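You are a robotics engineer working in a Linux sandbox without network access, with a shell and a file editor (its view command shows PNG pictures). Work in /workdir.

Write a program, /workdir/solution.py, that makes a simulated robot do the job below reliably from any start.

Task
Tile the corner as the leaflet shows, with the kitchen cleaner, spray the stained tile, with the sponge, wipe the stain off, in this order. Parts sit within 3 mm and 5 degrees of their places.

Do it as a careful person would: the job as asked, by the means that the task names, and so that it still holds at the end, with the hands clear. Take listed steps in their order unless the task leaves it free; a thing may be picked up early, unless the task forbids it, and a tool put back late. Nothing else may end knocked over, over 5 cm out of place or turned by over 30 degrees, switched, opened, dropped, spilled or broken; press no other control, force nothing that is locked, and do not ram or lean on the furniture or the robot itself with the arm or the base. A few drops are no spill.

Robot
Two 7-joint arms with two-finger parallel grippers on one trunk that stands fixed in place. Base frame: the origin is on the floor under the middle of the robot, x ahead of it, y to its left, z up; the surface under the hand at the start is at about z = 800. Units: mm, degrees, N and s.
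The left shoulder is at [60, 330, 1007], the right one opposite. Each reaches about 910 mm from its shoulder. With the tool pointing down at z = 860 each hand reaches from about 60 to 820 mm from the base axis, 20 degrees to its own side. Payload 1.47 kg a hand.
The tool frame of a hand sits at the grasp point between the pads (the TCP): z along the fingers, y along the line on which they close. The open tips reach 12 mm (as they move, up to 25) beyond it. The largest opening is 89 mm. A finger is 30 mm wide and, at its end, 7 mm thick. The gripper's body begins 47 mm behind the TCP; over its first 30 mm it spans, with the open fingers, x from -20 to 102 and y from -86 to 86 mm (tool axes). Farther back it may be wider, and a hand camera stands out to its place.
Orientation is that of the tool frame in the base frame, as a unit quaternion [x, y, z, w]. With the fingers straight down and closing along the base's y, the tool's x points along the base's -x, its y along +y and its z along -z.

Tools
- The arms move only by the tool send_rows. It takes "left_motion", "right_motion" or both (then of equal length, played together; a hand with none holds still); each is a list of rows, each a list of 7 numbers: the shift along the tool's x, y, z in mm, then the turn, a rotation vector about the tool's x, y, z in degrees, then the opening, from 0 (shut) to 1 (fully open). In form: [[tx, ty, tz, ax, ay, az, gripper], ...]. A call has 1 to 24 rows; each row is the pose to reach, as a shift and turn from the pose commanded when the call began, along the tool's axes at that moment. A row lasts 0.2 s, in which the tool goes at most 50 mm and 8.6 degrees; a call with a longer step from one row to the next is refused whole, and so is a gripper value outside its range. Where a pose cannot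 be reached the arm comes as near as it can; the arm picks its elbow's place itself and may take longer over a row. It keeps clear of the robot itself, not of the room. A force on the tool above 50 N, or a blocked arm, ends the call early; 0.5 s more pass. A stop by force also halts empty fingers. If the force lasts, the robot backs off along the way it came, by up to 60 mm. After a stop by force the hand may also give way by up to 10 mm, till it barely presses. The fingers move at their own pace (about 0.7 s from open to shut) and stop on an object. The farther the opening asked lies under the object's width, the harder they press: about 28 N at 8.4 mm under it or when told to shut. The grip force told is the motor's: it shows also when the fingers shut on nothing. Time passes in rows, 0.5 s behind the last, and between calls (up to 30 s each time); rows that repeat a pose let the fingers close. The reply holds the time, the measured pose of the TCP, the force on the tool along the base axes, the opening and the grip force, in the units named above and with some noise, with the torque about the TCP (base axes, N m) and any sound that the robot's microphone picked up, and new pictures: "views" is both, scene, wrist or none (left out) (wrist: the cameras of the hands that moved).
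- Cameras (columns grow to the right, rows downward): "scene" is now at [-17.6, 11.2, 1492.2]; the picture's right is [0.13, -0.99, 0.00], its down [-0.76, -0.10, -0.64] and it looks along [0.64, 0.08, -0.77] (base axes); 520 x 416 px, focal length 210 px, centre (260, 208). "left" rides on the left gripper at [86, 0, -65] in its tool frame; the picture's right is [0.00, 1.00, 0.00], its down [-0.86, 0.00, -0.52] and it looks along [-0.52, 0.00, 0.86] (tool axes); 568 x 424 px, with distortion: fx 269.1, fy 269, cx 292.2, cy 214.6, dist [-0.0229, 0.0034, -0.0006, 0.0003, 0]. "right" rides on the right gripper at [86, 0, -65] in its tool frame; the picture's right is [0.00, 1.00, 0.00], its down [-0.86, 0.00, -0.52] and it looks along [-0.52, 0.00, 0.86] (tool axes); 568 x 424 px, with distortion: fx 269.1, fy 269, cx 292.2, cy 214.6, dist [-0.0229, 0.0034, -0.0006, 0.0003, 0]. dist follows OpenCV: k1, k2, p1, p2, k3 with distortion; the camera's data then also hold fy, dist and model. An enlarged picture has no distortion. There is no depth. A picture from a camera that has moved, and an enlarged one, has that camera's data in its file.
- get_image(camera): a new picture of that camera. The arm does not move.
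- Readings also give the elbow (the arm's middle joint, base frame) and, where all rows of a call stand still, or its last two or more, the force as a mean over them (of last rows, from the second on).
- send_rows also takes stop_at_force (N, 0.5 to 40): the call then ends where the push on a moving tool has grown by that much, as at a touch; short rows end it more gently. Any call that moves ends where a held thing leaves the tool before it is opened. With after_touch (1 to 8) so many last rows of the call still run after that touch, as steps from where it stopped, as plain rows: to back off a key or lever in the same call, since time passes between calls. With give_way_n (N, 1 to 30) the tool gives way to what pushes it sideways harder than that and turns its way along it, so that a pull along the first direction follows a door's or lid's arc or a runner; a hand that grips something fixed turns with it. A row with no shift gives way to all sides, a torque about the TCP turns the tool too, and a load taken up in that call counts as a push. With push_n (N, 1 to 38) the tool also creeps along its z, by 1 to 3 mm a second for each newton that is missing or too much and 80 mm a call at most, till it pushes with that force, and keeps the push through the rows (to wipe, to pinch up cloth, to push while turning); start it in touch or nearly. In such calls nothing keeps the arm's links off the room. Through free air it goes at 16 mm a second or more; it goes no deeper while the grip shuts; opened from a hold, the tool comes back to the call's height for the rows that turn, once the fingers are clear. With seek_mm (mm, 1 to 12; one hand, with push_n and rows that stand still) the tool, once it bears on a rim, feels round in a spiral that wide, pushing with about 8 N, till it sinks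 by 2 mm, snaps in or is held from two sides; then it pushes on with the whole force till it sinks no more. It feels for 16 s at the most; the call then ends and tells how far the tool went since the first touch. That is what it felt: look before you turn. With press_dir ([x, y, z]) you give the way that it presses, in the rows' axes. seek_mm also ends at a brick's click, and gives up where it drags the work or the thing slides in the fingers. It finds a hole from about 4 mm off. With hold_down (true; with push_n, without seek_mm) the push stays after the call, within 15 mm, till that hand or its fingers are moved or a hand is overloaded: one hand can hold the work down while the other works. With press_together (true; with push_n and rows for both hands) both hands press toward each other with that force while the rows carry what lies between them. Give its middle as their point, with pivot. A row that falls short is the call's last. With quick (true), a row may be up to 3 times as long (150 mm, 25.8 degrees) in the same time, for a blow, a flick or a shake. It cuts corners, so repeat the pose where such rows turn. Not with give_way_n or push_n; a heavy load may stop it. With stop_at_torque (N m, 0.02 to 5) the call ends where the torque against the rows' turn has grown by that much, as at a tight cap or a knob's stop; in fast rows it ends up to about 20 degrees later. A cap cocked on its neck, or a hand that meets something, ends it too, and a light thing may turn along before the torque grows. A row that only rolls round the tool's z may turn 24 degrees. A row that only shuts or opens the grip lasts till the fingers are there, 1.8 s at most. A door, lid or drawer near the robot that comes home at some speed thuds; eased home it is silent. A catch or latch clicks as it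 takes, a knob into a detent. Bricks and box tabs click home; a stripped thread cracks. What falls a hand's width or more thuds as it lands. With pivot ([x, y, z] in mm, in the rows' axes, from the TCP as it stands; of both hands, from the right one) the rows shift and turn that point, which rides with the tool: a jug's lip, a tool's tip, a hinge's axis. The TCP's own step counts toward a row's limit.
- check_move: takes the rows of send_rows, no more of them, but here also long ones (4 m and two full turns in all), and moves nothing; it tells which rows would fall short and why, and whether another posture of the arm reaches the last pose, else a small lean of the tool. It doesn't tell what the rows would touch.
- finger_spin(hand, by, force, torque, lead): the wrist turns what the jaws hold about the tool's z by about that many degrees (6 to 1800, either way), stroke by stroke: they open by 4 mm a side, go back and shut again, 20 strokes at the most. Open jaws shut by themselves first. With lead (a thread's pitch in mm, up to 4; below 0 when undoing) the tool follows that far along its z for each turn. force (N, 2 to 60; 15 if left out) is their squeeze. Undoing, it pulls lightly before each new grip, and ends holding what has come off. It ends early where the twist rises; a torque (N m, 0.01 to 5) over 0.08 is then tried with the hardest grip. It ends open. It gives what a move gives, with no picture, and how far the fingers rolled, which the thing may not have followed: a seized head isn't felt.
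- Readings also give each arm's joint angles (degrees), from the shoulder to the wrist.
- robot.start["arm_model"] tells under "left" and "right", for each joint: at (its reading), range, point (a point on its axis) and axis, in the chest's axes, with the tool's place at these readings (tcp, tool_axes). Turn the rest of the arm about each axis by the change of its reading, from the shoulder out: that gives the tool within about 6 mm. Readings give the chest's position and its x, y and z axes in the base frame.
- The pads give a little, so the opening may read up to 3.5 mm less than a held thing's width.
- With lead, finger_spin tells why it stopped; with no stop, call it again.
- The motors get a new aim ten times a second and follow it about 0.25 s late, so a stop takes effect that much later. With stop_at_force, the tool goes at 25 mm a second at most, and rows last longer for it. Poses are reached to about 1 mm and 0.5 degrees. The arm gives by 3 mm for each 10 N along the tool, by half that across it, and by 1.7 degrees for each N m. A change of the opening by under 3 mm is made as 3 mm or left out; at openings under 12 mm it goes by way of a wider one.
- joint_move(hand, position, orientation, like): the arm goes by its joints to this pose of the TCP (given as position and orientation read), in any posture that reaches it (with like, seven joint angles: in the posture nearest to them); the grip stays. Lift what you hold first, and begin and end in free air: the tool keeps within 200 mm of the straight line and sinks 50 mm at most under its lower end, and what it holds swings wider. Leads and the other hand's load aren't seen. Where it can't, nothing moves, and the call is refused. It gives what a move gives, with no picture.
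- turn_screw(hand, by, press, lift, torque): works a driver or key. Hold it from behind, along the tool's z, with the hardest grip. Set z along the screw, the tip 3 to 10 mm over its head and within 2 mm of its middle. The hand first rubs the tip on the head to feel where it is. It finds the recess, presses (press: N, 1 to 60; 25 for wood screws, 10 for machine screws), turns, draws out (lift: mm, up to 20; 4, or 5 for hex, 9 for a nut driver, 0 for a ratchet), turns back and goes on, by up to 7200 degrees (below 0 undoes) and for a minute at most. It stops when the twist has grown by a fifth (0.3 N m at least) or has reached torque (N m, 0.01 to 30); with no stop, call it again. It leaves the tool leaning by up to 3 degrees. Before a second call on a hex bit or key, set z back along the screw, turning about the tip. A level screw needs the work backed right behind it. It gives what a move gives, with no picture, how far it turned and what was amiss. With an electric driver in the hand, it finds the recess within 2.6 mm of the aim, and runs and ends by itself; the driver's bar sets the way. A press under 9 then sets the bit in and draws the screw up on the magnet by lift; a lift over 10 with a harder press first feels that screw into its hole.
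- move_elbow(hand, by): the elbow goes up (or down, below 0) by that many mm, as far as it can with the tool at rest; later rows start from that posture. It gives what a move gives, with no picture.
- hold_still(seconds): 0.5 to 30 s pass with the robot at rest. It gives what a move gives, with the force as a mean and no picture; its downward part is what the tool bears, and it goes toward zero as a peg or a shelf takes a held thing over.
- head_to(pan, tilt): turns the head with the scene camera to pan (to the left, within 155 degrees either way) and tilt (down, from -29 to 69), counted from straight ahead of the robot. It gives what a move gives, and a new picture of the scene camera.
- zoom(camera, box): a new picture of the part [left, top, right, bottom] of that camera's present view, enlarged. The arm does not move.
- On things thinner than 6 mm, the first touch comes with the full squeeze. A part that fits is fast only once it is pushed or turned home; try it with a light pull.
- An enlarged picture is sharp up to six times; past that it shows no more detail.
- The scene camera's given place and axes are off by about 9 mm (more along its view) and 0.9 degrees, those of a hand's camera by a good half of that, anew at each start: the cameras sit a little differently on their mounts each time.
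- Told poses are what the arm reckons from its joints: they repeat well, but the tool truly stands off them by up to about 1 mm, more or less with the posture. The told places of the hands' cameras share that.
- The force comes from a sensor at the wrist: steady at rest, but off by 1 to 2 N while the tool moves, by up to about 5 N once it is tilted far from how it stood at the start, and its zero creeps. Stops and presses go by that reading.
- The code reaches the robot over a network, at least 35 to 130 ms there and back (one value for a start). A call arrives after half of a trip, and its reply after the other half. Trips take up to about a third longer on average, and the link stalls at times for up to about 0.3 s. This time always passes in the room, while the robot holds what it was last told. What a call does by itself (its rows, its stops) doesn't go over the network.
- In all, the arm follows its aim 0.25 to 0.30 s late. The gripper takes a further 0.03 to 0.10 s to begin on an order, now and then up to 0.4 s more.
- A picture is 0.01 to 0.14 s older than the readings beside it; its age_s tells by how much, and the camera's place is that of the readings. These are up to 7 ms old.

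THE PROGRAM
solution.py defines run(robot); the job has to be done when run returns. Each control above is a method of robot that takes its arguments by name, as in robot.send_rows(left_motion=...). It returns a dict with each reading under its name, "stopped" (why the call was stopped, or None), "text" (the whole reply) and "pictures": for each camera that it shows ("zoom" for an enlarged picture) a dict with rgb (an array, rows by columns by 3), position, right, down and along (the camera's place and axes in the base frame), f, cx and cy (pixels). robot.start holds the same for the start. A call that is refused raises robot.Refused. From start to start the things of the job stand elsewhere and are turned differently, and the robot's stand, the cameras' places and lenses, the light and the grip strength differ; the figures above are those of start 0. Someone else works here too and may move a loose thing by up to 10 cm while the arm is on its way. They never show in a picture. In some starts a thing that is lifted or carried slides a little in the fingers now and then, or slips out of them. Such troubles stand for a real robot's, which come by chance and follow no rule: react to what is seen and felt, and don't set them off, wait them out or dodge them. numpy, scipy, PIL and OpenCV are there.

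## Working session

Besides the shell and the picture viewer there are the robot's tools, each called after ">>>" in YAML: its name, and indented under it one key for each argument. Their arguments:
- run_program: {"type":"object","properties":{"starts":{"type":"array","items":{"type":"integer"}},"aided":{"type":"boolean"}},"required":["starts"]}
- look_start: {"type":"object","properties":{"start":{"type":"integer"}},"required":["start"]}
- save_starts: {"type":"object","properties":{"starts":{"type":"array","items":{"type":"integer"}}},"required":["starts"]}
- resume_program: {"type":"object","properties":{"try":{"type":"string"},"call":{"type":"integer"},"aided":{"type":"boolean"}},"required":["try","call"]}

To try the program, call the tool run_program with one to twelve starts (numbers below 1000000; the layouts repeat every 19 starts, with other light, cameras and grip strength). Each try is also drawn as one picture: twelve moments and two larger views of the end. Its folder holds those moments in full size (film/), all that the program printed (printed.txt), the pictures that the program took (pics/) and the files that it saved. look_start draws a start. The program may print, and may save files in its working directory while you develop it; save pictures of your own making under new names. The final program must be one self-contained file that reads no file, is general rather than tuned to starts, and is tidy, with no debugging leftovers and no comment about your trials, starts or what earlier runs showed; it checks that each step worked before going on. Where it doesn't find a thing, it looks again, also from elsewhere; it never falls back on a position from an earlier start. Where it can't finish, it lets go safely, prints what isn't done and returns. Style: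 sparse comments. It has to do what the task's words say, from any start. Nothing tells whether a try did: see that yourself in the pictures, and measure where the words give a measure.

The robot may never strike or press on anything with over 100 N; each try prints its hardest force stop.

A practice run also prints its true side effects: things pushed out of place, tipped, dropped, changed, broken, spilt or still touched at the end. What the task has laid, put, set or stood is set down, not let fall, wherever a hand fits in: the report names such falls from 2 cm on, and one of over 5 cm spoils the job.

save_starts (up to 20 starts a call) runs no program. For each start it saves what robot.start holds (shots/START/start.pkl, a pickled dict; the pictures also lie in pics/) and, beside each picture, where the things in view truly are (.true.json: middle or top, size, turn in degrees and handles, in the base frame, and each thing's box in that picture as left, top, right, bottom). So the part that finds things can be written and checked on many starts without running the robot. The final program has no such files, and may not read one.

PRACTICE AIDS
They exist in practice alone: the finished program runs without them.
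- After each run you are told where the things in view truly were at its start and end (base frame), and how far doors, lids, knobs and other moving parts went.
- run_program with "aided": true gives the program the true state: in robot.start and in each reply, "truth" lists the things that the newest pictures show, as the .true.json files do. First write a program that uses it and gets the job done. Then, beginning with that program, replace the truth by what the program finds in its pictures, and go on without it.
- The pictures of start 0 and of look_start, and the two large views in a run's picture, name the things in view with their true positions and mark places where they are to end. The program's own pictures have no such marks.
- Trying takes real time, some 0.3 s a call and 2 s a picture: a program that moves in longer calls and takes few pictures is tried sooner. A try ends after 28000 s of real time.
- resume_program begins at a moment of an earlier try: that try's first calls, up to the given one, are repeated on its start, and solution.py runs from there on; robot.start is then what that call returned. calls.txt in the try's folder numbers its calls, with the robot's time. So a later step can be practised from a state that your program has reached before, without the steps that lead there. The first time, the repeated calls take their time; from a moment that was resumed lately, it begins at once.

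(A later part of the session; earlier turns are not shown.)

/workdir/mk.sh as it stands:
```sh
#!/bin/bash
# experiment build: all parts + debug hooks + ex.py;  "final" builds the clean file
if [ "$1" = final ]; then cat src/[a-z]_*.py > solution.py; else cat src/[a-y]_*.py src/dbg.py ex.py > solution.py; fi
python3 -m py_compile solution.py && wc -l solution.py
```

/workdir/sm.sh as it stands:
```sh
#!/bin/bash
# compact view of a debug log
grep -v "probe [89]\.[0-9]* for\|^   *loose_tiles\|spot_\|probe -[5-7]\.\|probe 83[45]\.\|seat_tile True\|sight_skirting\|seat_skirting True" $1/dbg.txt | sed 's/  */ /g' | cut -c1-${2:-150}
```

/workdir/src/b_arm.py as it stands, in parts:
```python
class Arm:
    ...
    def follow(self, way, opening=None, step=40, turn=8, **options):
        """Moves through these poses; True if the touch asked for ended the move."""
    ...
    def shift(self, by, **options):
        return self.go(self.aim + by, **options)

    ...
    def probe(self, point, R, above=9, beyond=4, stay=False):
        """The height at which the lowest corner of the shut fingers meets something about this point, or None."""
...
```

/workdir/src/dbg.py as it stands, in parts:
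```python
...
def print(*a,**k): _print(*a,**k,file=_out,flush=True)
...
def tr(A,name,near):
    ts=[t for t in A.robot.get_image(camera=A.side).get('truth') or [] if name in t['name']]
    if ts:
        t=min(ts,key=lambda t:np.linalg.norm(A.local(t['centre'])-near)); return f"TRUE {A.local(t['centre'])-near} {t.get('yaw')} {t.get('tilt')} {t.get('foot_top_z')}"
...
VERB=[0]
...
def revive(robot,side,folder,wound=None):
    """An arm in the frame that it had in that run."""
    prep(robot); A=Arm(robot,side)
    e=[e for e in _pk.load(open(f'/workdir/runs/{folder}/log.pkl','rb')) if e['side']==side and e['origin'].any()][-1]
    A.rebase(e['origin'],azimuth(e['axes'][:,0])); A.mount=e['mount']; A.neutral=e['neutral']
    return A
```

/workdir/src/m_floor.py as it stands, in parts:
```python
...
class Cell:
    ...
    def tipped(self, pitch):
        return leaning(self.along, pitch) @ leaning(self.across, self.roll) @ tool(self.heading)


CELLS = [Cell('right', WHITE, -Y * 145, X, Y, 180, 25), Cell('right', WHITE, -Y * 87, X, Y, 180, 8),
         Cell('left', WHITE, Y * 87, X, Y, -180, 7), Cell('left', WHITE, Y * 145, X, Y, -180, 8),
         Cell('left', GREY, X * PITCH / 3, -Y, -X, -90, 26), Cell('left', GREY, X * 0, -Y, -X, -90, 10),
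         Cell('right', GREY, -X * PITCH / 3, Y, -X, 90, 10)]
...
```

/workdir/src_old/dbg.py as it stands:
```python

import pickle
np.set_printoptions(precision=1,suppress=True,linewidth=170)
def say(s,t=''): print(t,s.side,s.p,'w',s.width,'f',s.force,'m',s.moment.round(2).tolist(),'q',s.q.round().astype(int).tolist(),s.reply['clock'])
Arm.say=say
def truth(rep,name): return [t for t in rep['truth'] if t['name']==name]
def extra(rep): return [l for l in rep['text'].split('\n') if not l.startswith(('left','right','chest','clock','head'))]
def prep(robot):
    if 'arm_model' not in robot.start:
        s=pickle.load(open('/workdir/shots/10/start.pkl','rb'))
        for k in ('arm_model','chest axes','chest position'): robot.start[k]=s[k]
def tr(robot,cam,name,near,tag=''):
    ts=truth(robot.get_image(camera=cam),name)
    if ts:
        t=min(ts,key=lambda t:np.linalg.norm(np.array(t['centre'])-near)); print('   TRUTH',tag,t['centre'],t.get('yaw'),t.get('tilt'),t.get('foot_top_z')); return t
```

```bash
cd /workdir; echo == 38; ./sm.sh runs/037_start38 330 | grep -v "pick_tile \[\|tile_floor \[" | tail -16;  tail -n 8 runs/037_start38/dbg.txt | head -4 | cut -c1-120; echo == 54;  sed -n 11,26p runs/037_start54/dbg.txt | cut -c1-200; echo == 55; ./sm.sh runs/037_start55 | tail -n 48
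```

```text
== 38
q[26,-41,-26,107,-18,110,-91] t3.0
 register True left [400.3 166.4 835. ] -0.06 [-1.3 -2.3 -6.4 -0. -0.1 0.3] q[5,-59,-1,170,10,41,-22] t33.3
 register True right [399.4 166.2 834.6] 0.02 [-5. -0. 0.8 -0.1 -0.4 0.2] q[45,-13,10,138,-28,32,56] t67.7
 feel False 0.6 feel True -1.4 feel True 0.1 lay_tile q[64,33,-16,84,-2,89,-134] t104.4
 feel False 0.4 feel True -1.0 feel True 1.0 lay_tile q[39,26,14,94,-6,71,-125] t160.1
 feel True 0.9 feel True -1.8 feel True -1.4 lay_tile q[49,-16,-41,142,-3,55,-167] t224.8
 feel True 0.9 feel True 0.1 feel True 0.1 lay_tile q[46,-19,-47,142,-7,57,-174] t280.2
 feel False 1.7 feel True -1.4 feel True -0.1 lay_tile q[14,-22,15,157,-31,28,-37] t340.7
 feel False 1.7 feel True -1.1 feel True 0.3 lay_tile q[30,-19,-2,151,-16,44,-51] t398.2
 probe RAISED Trouble('the right arm was stopped in row 5 (right hand): the force on the tool passed its limit at 50 N (the readings are from after the stop); the commanded pose is now the measured one') [ 37.4 -133.1 69.3] q [34, 14, 11, 111, -3, 55, -44] 449.5
 pick_tile RAISED Trouble('the right arm was stopped in row 5 (right hand): the force on the tool passed its limit at 50 N (the readings are from after the stop); the commanded pose is now the measured one') [ 37.4 -133.1 69.3] q [34, 14, 11, 111, -3, 55, -44] 449.5
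 tile_floor RAISED Trouble('the right arm was stopped in row 5 (right hand): the force on the tool passed its limit at 50 N (the readings are from after the stop); the commanded pose is now the measured one') [ 37.4 -133.1 69.3] q [34, 14, 11, 111, -3, 55, -44] 449.5
 [('run', 966), ('tile_floor', 759), ('pick_tile', 696), ('probe', 200), ('go', 155), ('follow', 149)]
   loose_tiles (([  39.  -116.1    9.9] 90.43))
   loose_tiles (([ 38.5 -58.9   8.9] 89.90))
   loose_tiles (([  39.  -115.8   11. ] 90.51))
   loose_tiles (([  38.6 -115.6   11.1] 90.63))
== 54
   loose_tiles (([-142.2 -302.2   -7. ] 90.08) ([-141.8 -155.7   -6.4] 89.95))
   loose_tiles (([-142.6 -301.8   -6.5] 89.90))
   probe -6.34 for [-142.6 -301.8   -6.5]
    feel False 0.1  pick_tile [-143.8 -302.2    5.9] w 55.2 q[69,-23,-45,157,-29,39,-42] t87.5
    feel False 0.9    feel True -2.4    feel True -2.5  lay_tile q[60,42,-28,73,3,90,-148] t109.7
   probe 10.66 for [   0. -145.   10.]
   probe 10.76 for [ -42. -145.   10.]
   probe 8.86 for [   0.  -126.8   10. ]
   probe 11.46 for [   1.  -150.9   10.7]
   probe 10.76 for [   0. -145.   10.]
   probe 10.86 for [ -42. -145.   10.]
   probe 8.66 for [   0.  -126.8   10. ]
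   probe 11.36 for [  -1.4 -150.8   10.8]
   probe 10.46 for [   0. -145.   10.]
   probe 10.96 for [ -42. -145.   10.]
   probe 8.86 for [   0.  -126.8   10. ]
== 55
 register True left [449.8 -34.8 835. ] -0.39 [ 2.8 3.3 -2.8 0.2 -0.3 0.5] q[17,-27,19,152,1,24,16] t38.6
 register True right [449.7 -34.3 834.7] -0.08 [ 3.5 -0.9 -5.8 -0.1 -0.3 0.1] q[7,-37,22,158,19,27,-6] t72.7
 feel False -0.1 pick_tile [-143.2 -302. 5.7] w 55.2 q[13,-41,-19,174,-18,43,-79] t91.4
 feel False 0.8 feel True -2.1 feel True -2.5 lay_tile q[41,13,-10,113,-15,76,-144] t111.1
 probe 11.05 for [ 0. -145. 10.]
 probe 11.05 for [ -42. -145. 10.]
 probe 11.65 for [ 1.2 -150.9 11. ]
 tile_floor [ -0. -145. -0.] ======
 feel False 0.2 pick_tile [-143.2 -155. 6.3] w 54.8 q[19,-26,12,164,8,41,-66] t178.2
 feel True 0.7 feel True 0.2 feel True -0.6 lay_tile q[28,8,2,118,-4,63,-148] t196.4
 tile_floor [ -0. -87. -0.] ======
 feel False 0.0 pick_tile [-115.9 268.2 6.2] w 55.2 q[14,-23,6,162,3,41,17] t240.2
 feel True 0.5 feel True -1.3 feel True 1.5 lay_tile q[32,8,-1,120,12,54,-156] t261.3
 tile_floor [ 0. 87. 0.] ======
 feel False 0.1 pick_tile [-143.6 137.1 6.4] w 54.8 q[17,-15,26,154,10,40,-56] t299.1
 feel False 0.8 feel True -2.8 feel True 2.2 lay_tile q[17,3,8,126,12,54,-163] t318.0
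 tile_floor [ 0. 145. 0.] ======
 feel False 0.3 pick_tile [ 5.4 319.2 8.7] w 35.5 q[-19,-2,26,142,1,40,5] t360.6
 feel False 1.2 feel True -1.9 feel True -1.9 lay_tile q[18,13,32,120,-46,48,-13] t383.3
 tile_floor [38.7 0. 0. ] ======
 feel False 0.4 pick_tile [ 5.6 248.5 8.2] w 35.5 q[-1,1,17,139,-1,41,17] t426.6
 feel False 1.8 feel True -2.2 feel True -0.0 lay_tile q[21,13,27,116,-22,52,-30] t445.8
 tile_floor [0. 0. 0.] ======
 feel False 0.2 pick_tile [-142.7 -33.9 8.5] w 35.5 q[21,-10,27,150,7,40,-48] t502.8
 feel False 1.5 feel True -1.8 feel True -0.1 lay_tile q[19,-3,25,133,-14,47,-38] t520.2
 tile_floor [-38.7 -0. -0. ] ======
 stain 184
 pick_skirting [ -0. 1.2 119.5] w 9.2 q[9,-27,-9,148,-5,58,-86] t551.3
 feel True 0.1 touch False [-0. -0.1 0. ] F[-0. 0.4 -2.8]
 touch True [-0.4 -0.5 2. ] F[ 0.5 -0.2 -2. ]
 stand_skirting [69.2 0. 5. ] q[22,6,15,107,-7,61,-51] t577.5
 feel True -0.3 probe 87.17 for [54.2 0. 87.5]
 stain 0
 pick_skirting [ -0.3 -0.4 116.9] w 9.2 q[10,-16,-11,140,-4,56,-88] t605.2
 feel True -0.3 touch False [-0.3 -0.5 0.2] F[-0. 0.4 -2.8]
 touch True [-0. 0.3 2.5] F[ 0.3 0.7 -1.2]
 stand_skirting [ 69.2 116. 5. ] q[32,22,16,86,-12,68,-40] t633.0
 feel True 0.3 probe 87.47 for [ 54.2 116. 87.5]
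 stain 0
 pick_skirting [ 0.1 0.2 117.8] w 9.2 q[9,-7,-10,131,-1,56,-90] t662.5
 feel True -0.0 touch False [ 0.2 0.3 -0. ] F[-0.5 0.5 -3.2]
 touch True [0.8 0.1 2.4] F[-0.1 1.2 -1.6]
 stand_skirting [ 69.2 -116. 5. ] q[17,-5,6,120,-3,58,-66] t687.8
 feel True -1.8 probe 96.17 for [ 54.2 -116. 87.5]
 feel True -1.8 probe 96.47 for [ 54.2 -116. 87.5]
 feel True -1.7 probe 96.57 for [ 54.2 -116. 87.5]
 seat_skirting False
 [('run', 967), ('tile_walls', 888)]
```

```bash
cd /workdir && awk '$2>108 && $2<111' runs/037_start54/calls.txt; cat > ex_all.py < ex.py; cat > ex.py <<'EOF'
def run(robot):
    A=revive(robot,'right','037_start54'); c=CELLS[0]; R=c.tipped(5.5)
    def T(s): print(s,tr(A,'white floor',c.middle+Z*5))
    T('start')
    for y,f in ((-6,5),(8,5),(8,10),(0,2.5)):
        A.probe(c.middle+Z*12+Y*y,R,stay=True); VERB[0]=1
        A.follow([(A.aim,R)]*6,push_n=f,press_dir=(R.T@-Z).tolist())
        for i in range(2):
            A.shift(Y*4,step=.5,push_n=f,press_dir=(R.T@-Z).tolist()); T('drag')
        A.shift(Z*15); VERB[0]=0
EOF
./mk.sh
```

```text
70 108.3 s send_rows
71 109.7 s send_rows
970 solution.py
```

```bash
cd /workdir; ls; ls src; wc -l src/*; cat mk.sh; cat sm.sh; cat ex.py; cat ex_all.py
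```

```text
__pycache__
c10.npy
cal.pkl
dv.py
ex.py
ex_all.py
ex_bottle0.py
ex_bottle1.py
ex_floor.py
ex_floor2.py
ex_gather.py
ex_skirt.py
geo.py
geo2.py
kin.py
lay.py
lib0.py
lib1.py
lib2.py
mk.sh
mont.py
off.py
pics
runs
shots
sm.sh
solution.py
src
src_old
start0
t.py
v
a_base.py
b_arm.py
c_eye.py
d_panel.py
dbg.py
e_faces.py
f_things.py
m_floor.py
n_skirting.py
   67 src/a_base.py
  154 src/b_arm.py
   88 src/c_eye.py
  103 src/d_panel.py
   69 src/dbg.py
   81 src/e_faces.py
  111 src/f_things.py
  166 src/m_floor.py
  121 src/n_skirting.py
  960 total
#!/bin/bash
# experiment build: all parts + debug hooks + ex.py;  "final" builds the clean file
if [ "$1" = final ]; then cat src/[a-z]_*.py > solution.py; else cat src/[a-y]_*.py src/dbg.py ex.py > solution.py; fi
python3 -m py_compile solution.py && wc -l solution.py
#!/bin/bash
# compact view of a debug log
grep -v "probe [89]\.[0-9]* for\|^   *loose_tiles\|spot_\|probe -[5-7]\.\|probe 83[45]\.\|seat_tile True\|sight_skirting\|seat_skirting True" $1/dbg.txt | sed 's/  */ /g' | cut -c1-${2:-150}
def run(robot):
    A=revive(robot,'right','037_start54'); c=CELLS[0]; R=c.tipped(5.5)
    def T(s): print(s,tr(A,'white floor',c.middle+Z*5))
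    T('start')
    for y,f in ((-6,5),(8,5),(8,10),(0,2.5)):
        A.probe(c.middle+Z*12+Y*y,R,stay=True); VERB[0]=1
        A.follow([(A.aim,R)]*6,push_n=f,press_dir=(R.T@-Z).tolist())
        for i in range(2):
            A.shift(Y*4,step=.5,push_n=f,press_dir=(R.T@-Z).tolist()); T('drag')
        A.shift(Z*15); VERB[0]=0
def run(robot):
  try:
    R=Arm(robot,'right'); L=Arm(robot,'left'); A=dict(left=L,right=R)
    R.park(); print(qs(R)); find_panel(L); L.park(); find_panel(R,(L.origin,azimuth(L.axes[:,0])))
    for cell in CELLS:
        (L if cell.hand=='right' else R).park(); tile_floor(A[cell.hand],cell)
    tile_walls(R); R.park()
  except Exception as e:
    import traceback; print('' if isinstance(e,Trouble) else traceback.format_exc(),[(f.name,f.lineno) for f in traceback.extract_tb(e.__traceback__) if f.name not in ('g','_fo')]); _print('FAILED',repr(e))
  finally:
    _pk.dump(LOG,open('log.pkl','wb'))
```

```bash
cd /workdir; cat src/a_base.py src/b_arm.py src/c_eye.py
```

```text
from dataclasses import dataclass
from itertools import product

import cv2
import numpy as np
from scipy import ndimage, optimize
from scipy.spatial.transform import Rotation

X, Y, Z = np.eye(3)


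class Trouble(Exception):
    pass


class Slipped(Trouble):
    pass


def vec(*a):
    return np.array(a, float)


def unit(a):
    return a / np.linalg.norm(a, axis=-1, keepdims=True)


def wrap(a, period=360):
    return (a + period / 2) % period - period / 2


def rot(axis, deg):
    return turned(unit(vec(*axis)) * deg)


def turned(by):
    return Rotation.from_rotvec(by, degrees=True).as_matrix()


def turn_of(R):
    return Rotation.from_matrix(R).as_rotvec(degrees=True)


def azimuth(v):
    return np.degrees(np.arctan2(v[1], v[0]))


def level(heading):
    return rot(Z, heading) @ X


def leaning(toward, deg):
    return rot(np.cross(Z, toward), deg)


def tool(heading, pitch=90):
    """Tool axes with the fingers pitched down from that heading and the camera on top."""
    return rot(Z, heading) @ rot(Y, pitch) @ vec((0, 0, 1), (0, -1, 0), (1, 0, 0))


def heading_of(R):
    return azimuth(R[:, 1]) + 90


def tip(opening):
    """How far the fingertips stand beyond the TCP."""
    return np.sqrt(55 ** 2 - (opening / 2 - 9) ** 2) - 30.2


class Arm:
    """One arm with its camera. Poses are in its work frame: the base's at first, later the panel's."""

    def __init__(self, robot, side):
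        self.robot, self.side = robot, side
        self.sign = 1 if side == 'left' else -1
        self.origin, self.axes = np.zeros(3), np.eye(3)
        self.mount, self.neutral = np.zeros(6), np.zeros(3)
        self.read(robot.start)
        self.opening = self.width
        self.resync()
        chest = vec(*robot.start['chest axes']).T
        self.shoulder = chest @ robot.start['arm_model'][side]['point'][0] + robot.start['chest position']
        # The last joint tells which way round the wrist is wound.
        wound = -self.sign * (robot.start[side + '_joint angles'][6] - 20)
        self.wound = -wound + wrap(heading_of(self.R) + wound)

    def local(self, p):
        return (vec(*p) - self.origin) @ self.axes

    def rebase(self, origin, yaw):
        turn = rot(Z, yaw)
        self.aim, self.aim_R, self.wound = (self.aim - origin) @ turn, turn.T @ self.aim_R, self.wound - yaw
        self.origin, self.axes = self.origin + self.axes @ origin, self.axes @ turn
        self.read(self.reply)

    def read(self, reply):
        self.reply = reply
        self.p = self.local(reply[self.side + '_position'])
        self.R = self.axes.T @ Rotation.from_quat(reply[self.side + '_orientation']).as_matrix()
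        self.force = vec(*reply[self.side + '_ft_force']) @ self.axes
        self.width = reply[self.side + '_width']
        return reply

    def resync(self):
        self.aim, self.aim_R = self.p.copy(), self.R.copy()

    def spare(self, p, R):
        """How many mm of reach the arm has left at this pose."""
        hand = R[:, 2]
        flange = p - 150 * hand - self.local(self.shoulder)
        wrist = flange - 97 * hand - 76 * unit(flange - hand * (flange @ hand))
        return 649 - np.linalg.norm(wrist)

    def rows(self, way, step, turn):
        """Short steps through these poses, turning the way that keeps the wrist within its range."""
        rows, p, R = [], self.aim, self.aim_R
        h0 = self.wound + wrap(heading_of(R) - self.wound)
        for goal, G in way:
            near = h0 if np.linalg.norm(turn_of(R.T @ G)) < 30 else -50 * self.sign
            h1 = near + wrap(heading_of(G) - near)
            lean = rot(Z, -h0) @ R
            rest = turn_of(lean.T @ rot(Z, -h1) @ G)
            n = np.ceil(max(np.linalg.norm(goal - p) / step, (abs(h1 - h0) + np.linalg.norm(rest)) / turn, 1))
            for t in np.arange(1, n + 1) / n:
                h = h0 + (h1 - h0) * t
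                rows.append((p + (goal - p) * t, rot(Z, h) @ lean @ turned(rest * t), h))
            p, R, h0 = goal, G, h1
        return rows

    def follow(self, way, opening=None, step=40, turn=8, **options):
        """Moves through these poses; True if the touch asked for ended the move."""
        if opening is not None:
            self.opening = opening
        rows = self.rows(way, step, turn)
        for i in range(0, len(rows), 24):
            part = rows[i:i + 24]
            motion = [[*(self.aim_R.T @ (p - self.aim)).tolist(), *turn_of(self.aim_R.T @ R).tolist(),
                       min(float(self.opening) / 89, 1.0)] for p, R, _ in part]
            stopped = self.read(self.robot.send_rows(**{self.side + '_motion': motion}, views='none', **options))['stopped']
            self.aim, self.aim_R, self.wound = part[-1]
            short = np.linalg.norm(self.p - self.aim) > 6 or np.linalg.norm(turn_of(self.R.T @ self.aim_R)) > 4
            if stopped or short or 'push_n' in options:
                self.resync()
            if stopped and 'as much as was asked' in stopped:
                return True
            if stopped and 'left the tool' in stopped:
                raise Slipped(f'the {self.side} hand lost what it held')
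            if stopped:
                raise Trouble(f'the {self.side} arm was {stopped}')
            if short and 'push_n' not in options:
                raise Trouble(f'the {self.side} arm could not reach its goal')
        return False

    def go(self, p, R=None, opening=None, **options):
        return self.follow([(vec(*p), self.aim_R if R is None else R)], opening, **options)

    def shift(self, by, **options):
        return self.go(self.aim + by, **options)

    def within(self, p, R):
        """This place, or the nearest one toward the shoulder that the arm reaches."""
        inward = unit((self.local(self.shoulder) - p) * (1, 1, 0))
        return next((q for q in (p + inward * d for d in range(0, 400, 10)) if self.spare(q, R) > 15), p)

    def hop(self, p, R, opening=None, height=165):
        """Up, across and down to a pose."""
        if self.aim[2] < height - 30:
            self.follow([(self.within(vec(*self.aim[:2], z), self.aim_R), self.aim_R)
                         for z in sorted({min(self.aim[2] + 100, height), height})])
        self.go(self.within(vec(*p[:2], height), R) if p[2] < height else p, R, opening)
        if p[2] < height:
            self.go(p, step=30)

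    def park(self):
        spot = self.local((300, 450 * self.sign, 1200))
        if np.linalg.norm(self.p - spot) > 20:
            self.hop(spot, tool(-90 * self.sign), 89, spot[2] - 60)

    def grip(self, opening):
        self.go(self.aim, opening=opening)
        return self.width

    def touch(self, goal, R=None, force=3.5, step=1, **options):
        """Goes toward a pose till it touches something."""
        step = max(step, np.linalg.norm(goal - self.aim) / 23.9)
        return self.go(goal, R, step=step, stop_at_force=force, **options)

    def feel(self, way, expected, beyond=3, **options):
        """Touches something about `expected` mm along that way; a stop well short of it is tried again."""
        start = self.aim
        for _ in range(3):
            touched = self.touch(start + way * (expected + beyond), **options)
            if not touched or (self.p - start) @ way > expected - 1.5:
                break
        return touched

    def probe(self, point, R, above=9, beyond=4, stay=False):
        """The height at which the lowest corner of the shut fingers meets something about this point, or None."""
        corner = R @ vec(*(-np.sign(R[2, :2].round(2)) * (15, 7)), tip(0))
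        self.go(point - corner + Z * above, R, 0, step=20)
        if not self.feel(-Z, above, beyond):
            return None
        height = self.p[2] + corner[2] - 0.4
        if not stay:
            self.shift(Z * above, step=10)
        return height

    def look(self):
        return View(self, self.robot.get_image(camera=self.side)['pictures'][self.side])

    def look_from(self, p, R, opening=89, height=165):
        """Takes a picture from this pose, or from as near to it as the arm reaches."""
        self.hop(self.within(p, R), R, opening, height)
        return self.look()


def gaze(target, R, distance):
    """The pose from which a hand's camera has this target in the middle of its picture."""
    return target - R @ (vec(86, 0, -65) + vec(-0.52, 0, 0.86) * distance), R


class View:
    """A picture from a hand's camera. Colours are log brightness, red over blue, and green over both."""

    def __init__(self, arm, picture):
        self.arm, self.picture = arm, picture
        self.p, self.R = arm.p, arm.R
        self.told = arm.local(picture['position'])
        self.told_axes = arm.axes.T @ vec(picture['right'], picture['down'], picture['along']).T
        r, g, b = np.log(cv2.GaussianBlur(picture['rgb'].astype('f4'), (0, 0), 0.7) + 6).transpose(2, 0, 1)
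        self.colours = np.dstack([(r + g + b) / 3, r - b, g - (r + b) / 2])
        self.free = np.zeros(r.shape, 'u1')
        self.free[3:-3, 3:-3] = 1
        w, z = arm.width / 2, tip(arm.width)
        outline = [(w - 3, z + 3), (w + 12, z + 3), (w + 24, z - 45), (w + 45, z - 62), (w - 22, z - 70), (w - 4, z - 48)]
        for side in (1, -1):
            finger = vec(*[(x, side * y, z) for x in (-17, 17) for y, z in outline])
            uv = self.project(self.p + finger @ self.R.T).clip(-3000, 3000)
            cv2.fillPoly(self.free, [uv[:6].astype('i4')], 0)
            cv2.fillPoly(self.free, [uv[6:].astype('i4')], 0)
            for i in range(6):
                cv2.fillConvexPoly(self.free, uv[[i, (i + 1) % 6, (i + 1) % 6 + 6, i + 6]].astype('i4'), 0)

    @property
    def eye(self):
        return self.told + self.R @ self.arm.mount[:3]

    def project(self, points):
        pic = self.picture
        q = (points - self.eye) @ (self.R @ turned(self.arm.mount[3:]) @ self.R.T @ self.told_axes)
        x, y = (np.clip(q[..., i] / np.maximum(q[..., 2], 0.1), -3, 3) for i in (0, 1))
        k1, k2, p1, p2, k3 = pic.get('dist', np.zeros(5))
        r = np.minimum(x * x + y * y, 2.5)
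        u = x * k + 2 * p1 * x * y + p2 * (r + 2 * x * x)
        v = y * k + 2 * p2 * x * y + p1 * (r + 2 * y * y)
        return np.stack([pic['f'] * u + pic['cx'], pic.get('fy', pic['f']) * v + pic['cy']], -1) - 0.5

    def pixels(self, uv):
        """Colours at a table of picture positions; NaN where the fingers or the border are in the way."""
        uv = uv.astype('f4')
        colours = cv2.remap(self.colours, uv, None, cv2.INTER_LINEAR)
        colours[cv2.remap(self.free, uv, None, cv2.INTER_NEAREST) == 0] = np.nan
        return colours

    def sample(self, points):
        return self.pixels(self.project(points))

    def profiles(self, points, along, outward, offsets):
        """Colours across lines through these points, with the points' pixels and the lines' normals."""
        uv = self.project(points)
        t = unit(self.project(points + along) - uv + 1e-9)
        n = t[:, ::-1] * (1, -1)
        n *= np.sign(((self.project(points + outward) - uv) * n).sum(1))[:, None]
        across = uv[:, None] + offsets[..., None] * n[:, None]
        return np.mean([self.pixels(across + k * t[:, None]) for k in (-3, -1.5, 0, 1.5, 3)], 0), uv, n

    def scale(self, points):
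        return self.picture['f'] / np.maximum((points - self.eye) @ self.told_axes[:, 2], 1)


def grid(centre, yaw, half, step):
    """Level points round a centre; the first index runs along that yaw."""
    a, b = (np.arange(-(h // step), h // step + 1) * step for h in half)
    return centre + a[:, None, None] * level(yaw) + b[:, None] * level(yaw + 90)


def peaks(score, offsets):
    """Where each row is highest, between its samples, and how high."""
    score = np.nan_to_num(score, nan=-9)
    rows, k = np.arange(len(score)), score.argmax(1).clip(1, score.shape[1] - 2)
    a, b, c = (score[rows, k + i] for i in (-1, 0, 1))
    at = offsets[rows, k] + np.clip((a - c) / (2 * (a - 2 * b + c) - 1e-9), -1, 1) * (offsets[:, 1] - offsets[:, 0])
    return at, np.where((b >= a) & (b >= c) & (np.minimum(a, c) > -9), b, 0)


def softened(misses, scale):
    """Misses weighted so that stray ones count little in a fit."""
    return np.sign(misses) * scale * np.sqrt(np.log1p((misses / scale) ** 2))


def blocked(points, eye, boxes):
    """Which points lie behind one of these upright boxes, each given as its low and high corner."""
    ray = (eye - points)[:, None, None] + 1e-9
    t = (boxes - points[:, None, None]) / ray
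    enter, leave = t.min(2).max(-1), t.max(2).min(-1)
    return ((enter < leave) & (leave > 0) & (enter < 1)).any(1)
```

```bash
cd /workdir; cat src/m_floor.py src/n_skirting.py src/dbg.py
```

```text
WHITE, GREY = (113, 55), (113, 35.7)
TILE, SUPPLY, DEPTH = 10, -6, 9.5


@dataclass
class Cell:
    """A floor cell. Its tile is fed, tipped by `roll`, into the corner that lies toward `along` and `across`."""
    hand: str
    size: tuple
    middle: np.ndarray
    along: np.ndarray
    across: np.ndarray
    heading: float
    roll: float

    def tipped(self, pitch):
        return leaning(self.along, pitch) @ leaning(self.across, self.roll) @ tool(self.heading)


CELLS = [Cell('right', WHITE, -Y * 145, X, Y, 180, 25), Cell('right', WHITE, -Y * 87, X, Y, 180, 8),
         Cell('left', WHITE, Y * 87, X, Y, -180, 7), Cell('left', WHITE, Y * 145, X, Y, -180, 8),
         Cell('left', GREY, X * PITCH / 3, -Y, -X, -90, 26), Cell('left', GREY, X * 0, -Y, -X, -90, 10),
         Cell('right', GREY, -X * PITCH / 3, Y, -X, 90, 10)]


def in_a_cell(p, yaw):
    return any(np.linalg.norm((p - cell.middle)[:2]) < 16 and abs(wrap(yaw - azimuth(cell.along), 180)) < 13 for cell in CELLS)


def loose_tiles(view, size, centre, half, step):
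    """Tiles of this size that lie outside the cells, as (middle of the top, yaw), the clearest first."""
    found = sorted(((*item, kind) for kind in (WHITE, GREY)
                    for item in rectangles(view, kind, centre, half, range(0, 180, 6), glazed, step)), key=lambda item: -item[0])
    tiles = []
    for i, (score, p, yaw, kind) in enumerate(found):
        rival = any(np.linalg.norm(p - other[1]) < 30 for other in found[:i])
        if kind == size and score > 0.45 and not rival and not in_a_cell(p, yaw):
            p, R, share = fit_face([view], size, p, rot(Z, yaw), (10, 0.1, 0.1, 30))
            if share.mean() > 0.6 and -25 < p[2] < 30:
                tiles.append((p, azimuth(R[:, 0])))
    return tiles


def tile_guesses(arm, size, near):
    """Where tiles of this size seem to lie: near where one was lost, else on the arm's own side, else anywhere."""
    if near is not None:
        view = arm.look_from(*gaze(vec(*near[:2], SUPPLY), tool(-90 * arm.sign, 70), 270))
        yield from loose_tiles(view, size, vec(*near[:2], TILE), (110, 110), 1.5)
    across = []
    for x, y, heading in ((-45, 245, 90), (-90, 40, 110), (-50, 290, 30), (-90, -100, 90), (-120, 200, 150)):
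        centre = vec(x, y * arm.sign, SUPPLY)
        view = arm.look_from(*gaze(centre, tool(-heading * arm.sign, 62), 340))
        for p, yaw in sorted(loose_tiles(view, size, centre, (170, 230), 2), key=lambda tile: -tile[0][1] * arm.sign):
            if (p[1] - 65) * arm.sign > 0:
                yield p, yaw
            else:
                across.append((p, yaw))
    yield from across


def tile_hold(arm, p, yaw):
    """The hand's axes for a tile: the way round that suits the wrist, and leaning away from the rack."""
    middle = azimuth(p - arm.local(arm.shoulder)) - 65 * arm.sign
    return leaning(-X, 4 * (p[1] < SIDE - 50)) @ tool(middle + wrap(yaw - middle, 180))


def sight_tile(arm, size, p, yaw):
    """Hovers over a supposed tile till it lies right under the hand; None if there is none."""
    for _ in range(4):
        if arm.spare(p + Z * 165, tile_hold(arm, p, yaw)) < 5:
            return None
        view = arm.look_from(p + Z * 112, tile_hold(arm, p, yaw), size[1] + 16)
        tiles = loose_tiles(view, size, p, (100, 100), 1.5)
        if not tiles:
            return None
        old, (p, yaw) = p, min(tiles, key=lambda tile: np.linalg.norm(tile[0] - p))
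        if np.linalg.norm((p - old)[:2]) < 15:
            return view, p, yaw
    return None


def pick_tile(arm, size, near):
    """Takes a tile by its long sides; returns where the middle of its top is in the tool's axes."""
    for guess in tile_guesses(arm, size, near):
        sighting = sight_tile(arm, size, *guess)
        if sighting is None:
            continue
        view, p, yaw = sighting
        R = tile_hold(arm, p, yaw)
        # The narrow tiles lie by the basin: held off their middle, they keep the camera clear of it.
        hold = vec(25 * (size == GREY), 0, tip(size[1]) - DEPTH)
        top = arm.probe(p - R[:, 0] * hold[0], R, beyond=7)
        if top is None or abs(top - p[2]) > 7:
            continue
        p, face, _ = fit_face([view], size, vec(*p[:2], top), rot(Z, yaw), (0.01, 0.1, 0.1, 30))
        R = tile_hold(arm, p, azimuth(face[:, 0]))
        arm.go(p - R @ (hold + Z * (DEPTH + 5)), R)
        arm.grip(size[1] + 7)
        if arm.feel(R[:, 2], DEPTH + 5, 0, force=7, step=3):
            hold[2] = (p - arm.p) @ R[:, 2]
        if hold[2] < tip(size[1]) - 4 and abs(arm.grip(0) - size[1]) < 3.5:
            return hold
        arm.grip(size[1] + 6)
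        arm.shift(Z * 30)
    raise Trouble('no floor tile for the next cell could be taken')


def lay_tile(arm, cell, hold):
    """Dips a corner of the tile into its cell, feels for the two ribs there and lets it down."""
    (length, width), u, v = cell.size, cell.along, cell.across
    flat, R = tool(cell.heading), cell.tipped(6.5 if cell.roll < 15 else 9)
    corner = hold + flat.T @ (u * length / 2 + v * width / 2 - Z * TILE)
    p = cell.middle + u * (length / 2 - 3) + v * (width / 2 - 2 - 3.5 * np.tan(np.radians(cell.roll))) + Z * 1.5 - R @ corner
    clear = v * 60 * (cell.roll > 15)
    start, held = arm.aim, arm.aim_R
    arm.go(vec(*(start - held[:, 2] * 65)[:2], 70), step=10)
    arm.follow([(vec(min(start[0], -35), max(start[1], -120), 70), held), (vec(*(p + clear)[:2], 70), flat),
                (p + clear * 0.3 + Z * 24, R), (p + Z * 14, R)], step=25)
    arm.go(p + Z * 9, step=5)
    if arm.feel(-Z, 9, 1.2, force=3):
        arm.shift(Z * 0.4)
    arm.feel(u, 3.5, force=3, step=0.6)
    arm.feel(v, 2.5, 4, force=3, step=0.6)
    arm.grip(width + 4)
    arm.shift(-arm.R[:, 2] * 25, step=10)


def drag(arm, point, R, by):
    """Slides a tile by pressing on it with the shut fingers."""
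    if arm.probe(point, R, stay=True) is not None:
        arm.follow([(arm.aim, R)] * 6 + [(arm.aim + by, R)], step=0.5, push_n=5, press_dir=(R.T @ -Z).tolist())
        arm.shift(Z * 12, step=10)


def seat_tile(arm, cell):
    """Feels whether the tile lies flat in its cell, and drags it off a rib that it rests on; False if it lies elsewhere."""
    R, u, v = cell.tipped(5.5), cell.along, cell.across
    for attempt in range(6):
        heights = [arm.probe(cell.middle + Z * TILE + d, R, 12, 6) for d in (0, -u * 42, v * cell.size[1] * 0.33)]
        if None in heights or max(heights) > TILE + 10:
            return False
        middle, end, side = heights
        if max(heights) < TILE + 2.2 and np.ptp(heights) < 0.9:
            return True
        downhill = u * (end - middle) / 0.37 + v * (middle - side) / 0.33
        downhill = unit(downhill + rot(Z, 90 * attempt) @ -(u + v))
        drag(arm, cell.middle + Z * middle - downhill * 6, R, downhill * 8)
    raise Trouble('a floor tile would not lie flat in its cell')


def tile_floor(arm, cell):
    near = None
    for _ in range(6):
        try:
            lay_tile(arm, cell, pick_tile(arm, cell.size, near))
        except Slipped:
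            near = arm.p
            continue
        seated = seat_tile(arm, cell)
        arm.go(arm.aim - arm.aim_R[:, 2] * 90, step=30)
        if seated:
            return
        near = cell.middle
    raise Trouble('a floor tile would not go into its cell')


RACK, LENGTH, HEIGHT, THICK, SEATED_TOP = vec(-66, -302, 81), 113, 105, 9, 90.5
STAINED = 50


@dataclass
class Slot:
    """A slot at the foot of a wall. Its tile is fed, leaning `out`, into the end that lies toward `along`."""
    foot: np.ndarray
    out: np.ndarray
    along: np.ndarray
    filled: bool = False

    def upright(self, arm):
        """The steepest hand that reaches the slot."""
        hands = [tool(azimuth(self.out) - 90, pitch) for pitch in (90, 75, 60, 50)]
        return next((R for R in hands if arm.spare(self.foot + Z * 140, R) > 15), hands[-1])

    def neighbour(self, slots, way):
        return any(slot.filled and np.allclose(slot.foot, self.foot + way * PITCH) for slot in slots)


def sight_skirting(arm, near):
    """The middle of the top edge of the foremost tile in the rack, its yaw, and whether it is stained."""
    for offset in ((0, 0, 0), (-40, 20, 20), (50, -20, 0), (0, 70, 30), (0, -70, 30)):
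        p = near + offset
        for _ in range(3):
            view = arm.look_from(p + vec(-50, 0, 64), tool(180))
            found = spot_standing(view, vec(*p[:2], RACK[2]), (110, 80))
            if found is None:
                break
            middle, R = found
            old, p = p, vec(*(middle - R[:, 2] * THICK / 2)[:2], RACK[2])
            if np.linalg.norm(p - old) < 15:
                return p, azimuth(-R[:, 2]), stain(view, middle, R) > STAINED
    raise Trouble('no skirting tile was found in the rack')


def pick_skirting(arm, top, R):
    """Takes a tile by its upper edge; returns where the middle of its lower edge is in the tool's axes, or None."""
    p = top - Z * (12 - 8 * abs(R[2, 0])) - R[:, 2] * tip(THICK)
    arm.hop(p + Z * 25, R, 25, height=p[2] + 50)
    if arm.touch(p, force=6, step=4) or abs(arm.grip(0) - THICK) > 3.5:
        arm.grip(25)
        arm.shift(Z * 40)
        return None
    return R.T @ (top - Z * HEIGHT - arm.p)


def stand_skirting(arm, slot, upright, hold, room):
    """Sets the tile's lower edge against the wall, dips one corner into the slot, levels it and lets it slide home."""
    u, n = slot.along, slot.out
    spot = slot.foot + n * 38 + Z * (TILE - RIB + 14) - upright @ hold
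    high = WALL_TOP + 18 - (upright @ hold)[2]
    arm.follow([(arm.aim + Z * 30, arm.aim_R)], step=12)
    arm.follow([(vec(*arm.aim[:2], high), arm.aim_R), (vec(*(spot + n * 30)[:2], high), upright), (spot, upright)], step=25, turn=6)
    if not arm.feel(-Z, 14, 4):
        raise Slipped('the skirting tile is not in the hand')
    hold = upright.T @ vec(*(upright @ hold)[:2], TILE + 0.4 - arm.p[2])
    arm.shift(Z * 12)

    def pose(along, out, up, roll):
        M = leaning(n, 7) @ leaning(u, roll)
        corner = slot.foot + u * (LENGTH / 2 + along) + n * out + Z * up
        return corner - M @ (u * LENGTH / 2 - n * THICK / 2 + upright @ hold), M @ upright

    roll = 3 if room else 1.4
    for nudge, press in ((0, 1.5), (-2, 2.5), (2, 2.5), (-4, 3.5), (4, 3.5)):
        arm.follow([pose(nudge + room, 12, 14, roll), pose(nudge + room, 4, 13, roll)], step=10, turn=3)
        arm.follow([pose(nudge + room, -press, 12, roll), pose(nudge - 2.5, -press, 6, roll)], step=2)
        arm.touch(*pose(nudge - 2.5, -press, -3, roll), force=5)
        if arm.p[2] < pose(0, 0, -1.5, roll)[0][2]:
            arm.go(*pose(nudge + 2.5, -1, -3, roll), step=1)
            arm.go(*pose(nudge + 1.5, -0.5, -3, 0), step=1, turn=0.6, stop_at_force=6)
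            arm.touch(*pose(nudge + 0.7, 0.3, -7, 0), force=5)
            if arm.p[2] < pose(0, 0, -2.5, 0)[0][2]:
                arm.grip(14)
                arm.shift(Z * 40, step=10)
                return
        arm.go(*pose(nudge, 0, 14, roll), step=3, turn=1)
    raise Trouble('a skirting tile would not go into its slot')


def seat_skirting(arm, slot, upright):
    """Nudges the tile against the wall and feels, on its upper edge, whether it is down."""
    n = slot.out
    R, edge = leaning(n, 25) @ upright, slot.foot + n * THICK + Z * (SEATED_TOP - RIB)
    front = edge - Z * 12 - R[:, 2] * tip(0) + n * 6.5
    for _ in range(3):
        arm.follow([(front + n * 30 + Z * 45, R), (front + n * 22, R)], 0, step=20)
        if not arm.feel(-n, 22, 5, force=3):
            return False
        arm.follow([(front + n * 8, R), (front + n * 8 + Z * 35, R)], step=10)
        height = arm.probe(edge + n * 6 - Z * 3, R, 18, 5)
        if height is not None and height < SEATED_TOP:
            return True
    return False


def tile_walls(arm):
    middle, left, right = (Slot(vec(BACK, y, RIB), -X, u) for y, u in ((0, Y), (PITCH, Y), (-PITCH, -Y)))
    slots, near, failures = [middle, left, right, Slot(vec(0, SIDE, RIB), Y, -X)], RACK, 0
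    while not all(slot.filled for slot in slots):
        top, yaw, stained = sight_skirting(arm, near)
        middle.along = -Y if left.filled else Y
        slot = next((slot for slot in slots[not stained:] if not slot.filled), middle)
        upright, near = slot.upright(arm), top
        try:
            hold = pick_skirting(arm, top, rot(Z, 180 + yaw - azimuth(slot.out)) @ upright)
            if hold is None:
                raise Slipped('a skirting tile could not be taken')
            stand_skirting(arm, slot, upright, hold, 0 if slot.neighbour(slots, slot.along) else 2)
        except Slipped:
            failures += 1
            if failures > 6:
                raise
            continue
        if not seat_skirting(arm, slot, upright):
            raise Trouble('a skirting tile does not sit in its slot')
        slot.filled, near = True, top + X * 48


import pickle as _pk, time as _tm
np.set_printoptions(precision=1,suppress=True,linewidth=190)
LOG=[]; TRUTH=[[]]
_out=open('dbg.txt','w'); _print=print
def print(*a,**k): _print(*a,**k,file=_out,flush=True)
def _look(self):
    rep=self.robot.get_image(camera=self.side); TRUTH[0]=rep.get('truth') or []
    LOG.append(dict(side=self.side,pic=rep['pictures'][self.side],p=self.p,R=self.R,width=self.width,origin=self.origin,axes=self.axes,mount=self.mount,neutral=self.neutral,truth=rep.get('truth'),tag=TAG[-1],clock=self.reply['clock']))
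    return View(self,rep['pictures'][self.side])
Arm.look=_look
TAG=['']
def _fmt(r):
    if isinstance(r,(tuple,list)): return '('+' '.join(_fmt(x) for x in r)+')'
    if isinstance(r,np.ndarray): return str(r) if r.ndim==1 else 'R'
    if isinstance(r,(float,np.floating)): return f'{r:.2f}'
    return str(r) if isinstance(r,(int,bool,str,np.bool_,type(None))) else type(r).__name__
def _trace(name,owner=None,show=None):
    f=getattr(owner,name) if owner else globals().get(name)
    if f is None: return
    def g(*a,**k):
        TAG.append(name)
        try: r=f(*a,**k)
        except Exception as e:
            A=a[0]; print(' '*len(TAG)+name,'RAISED',repr(e),*([A.p,'q',np.round(A.reply[A.side+'_joint angles']).astype(int).tolist(),A.reply['clock']] if isinstance(A,Arm) else [])); raise
        finally: TAG.pop()
        print(' '*len(TAG)+name,show(r,*a,**k) if show else _fmt(r)); return r
    setattr(owner,name,g) if owner else globals().__setitem__(name,g)
def tr(A,name,near):
    ts=[t for t in A.robot.get_image(camera=A.side).get('truth') or [] if name in t['name']]
    if ts:
        t=min(ts,key=lambda t:np.linalg.norm(A.local(t['centre'])-near)); return f"TRUE {A.local(t['centre'])-near} {t.get('yaw')} {t.get('tilt')} {t.get('foot_top_z')}"
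def qs(A): return 'q'+str(np.round(A.reply[A.side+'_joint angles']).astype(int).tolist()).replace(' ','')+f" t{A.reply['clock']}"
_feel=Arm.feel
def _f(self,way,expected,*a,**k):
    s=self.aim; TAG.append('feel')
    try: r=_feel(self,way,expected,*a,**k)
    finally: TAG.pop()
    if TAG[-1]!='probe': print(' '*len(TAG)+f' feel {bool(r)} {(self.p-s)@way-expected:.1f}',end='')
    return r
Arm.feel=_f
_trace('probe',Arm,lambda r,A,p,*a,**k:f'{_fmt(r)} for {p}')
_trace('register',None,lambda r,A,*a:f'{r} {A.side} {A.origin} {azimuth(A.axes[:,0]):.2f} {A.mount} {qs(A)}')
_trace('spot_panel'); _trace('loose_tiles'); _trace('pick_tile',None,lambda r,A,*a:f'{A.p} w {A.width} {qs(A)}')
_trace('lay_tile',None,lambda r,A,*a:qs(A)); _trace('seat_tile'); _trace('tile_floor',None,lambda r,A,c:f'{c.middle} ======')
for _n in 'spot_standing stain spot_sponge spot_cleaner seat_skirting sight_skirting'.split(): _trace(_n)
_trace('pick_skirting',None,lambda r,A,*a:f'{_fmt(r)} w {A.width} {qs(A)}'); _trace('stand_skirting',None,lambda r,A,s,*a:f'{s.foot} {qs(A)}')
_touch=Arm.touch
def _to(self,goal,*a,**k):
    r=_touch(self,goal,*a,**k)
    if TAG[-1] in ('stand_skirting','pick_tile','pick_skirting') and (r or TAG[-1]=='stand_skirting'): print(' '*len(TAG)+f' touch {bool(r)} {self.p-goal} F{self.force}')
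    return r
Arm.touch=_to
def prep(robot):
    if 'arm_model' not in robot.start:
        s=_pk.load(open('/workdir/shots/10/start.pkl','rb'))
        for k in ('arm_model','chest axes','chest position'): robot.start[k]=s[k]
VERB=[0]
_follow=Arm.follow
def _fo(self,way,*a,**k):
    r=_follow(self,way,*a,**k)
    if VERB[0]: print('      .',r,self.p,'F',self.force,'w',self.width,'M',self.reply[self.side+'_moment'])
    return r
Arm.follow=_fo
def revive(robot,side,folder,wound=None):
    """An arm in the frame that it had in that run."""
    prep(robot); A=Arm(robot,side)
    e=[e for e in _pk.load(open(f'/workdir/runs/{folder}/log.pkl','rb')) if e['side']==side and e['origin'].any()][-1]
    A.rebase(e['origin'],azimuth(e['axes'][:,0])); A.mount=e['mount']; A.neutral=e['neutral']
    return A
```

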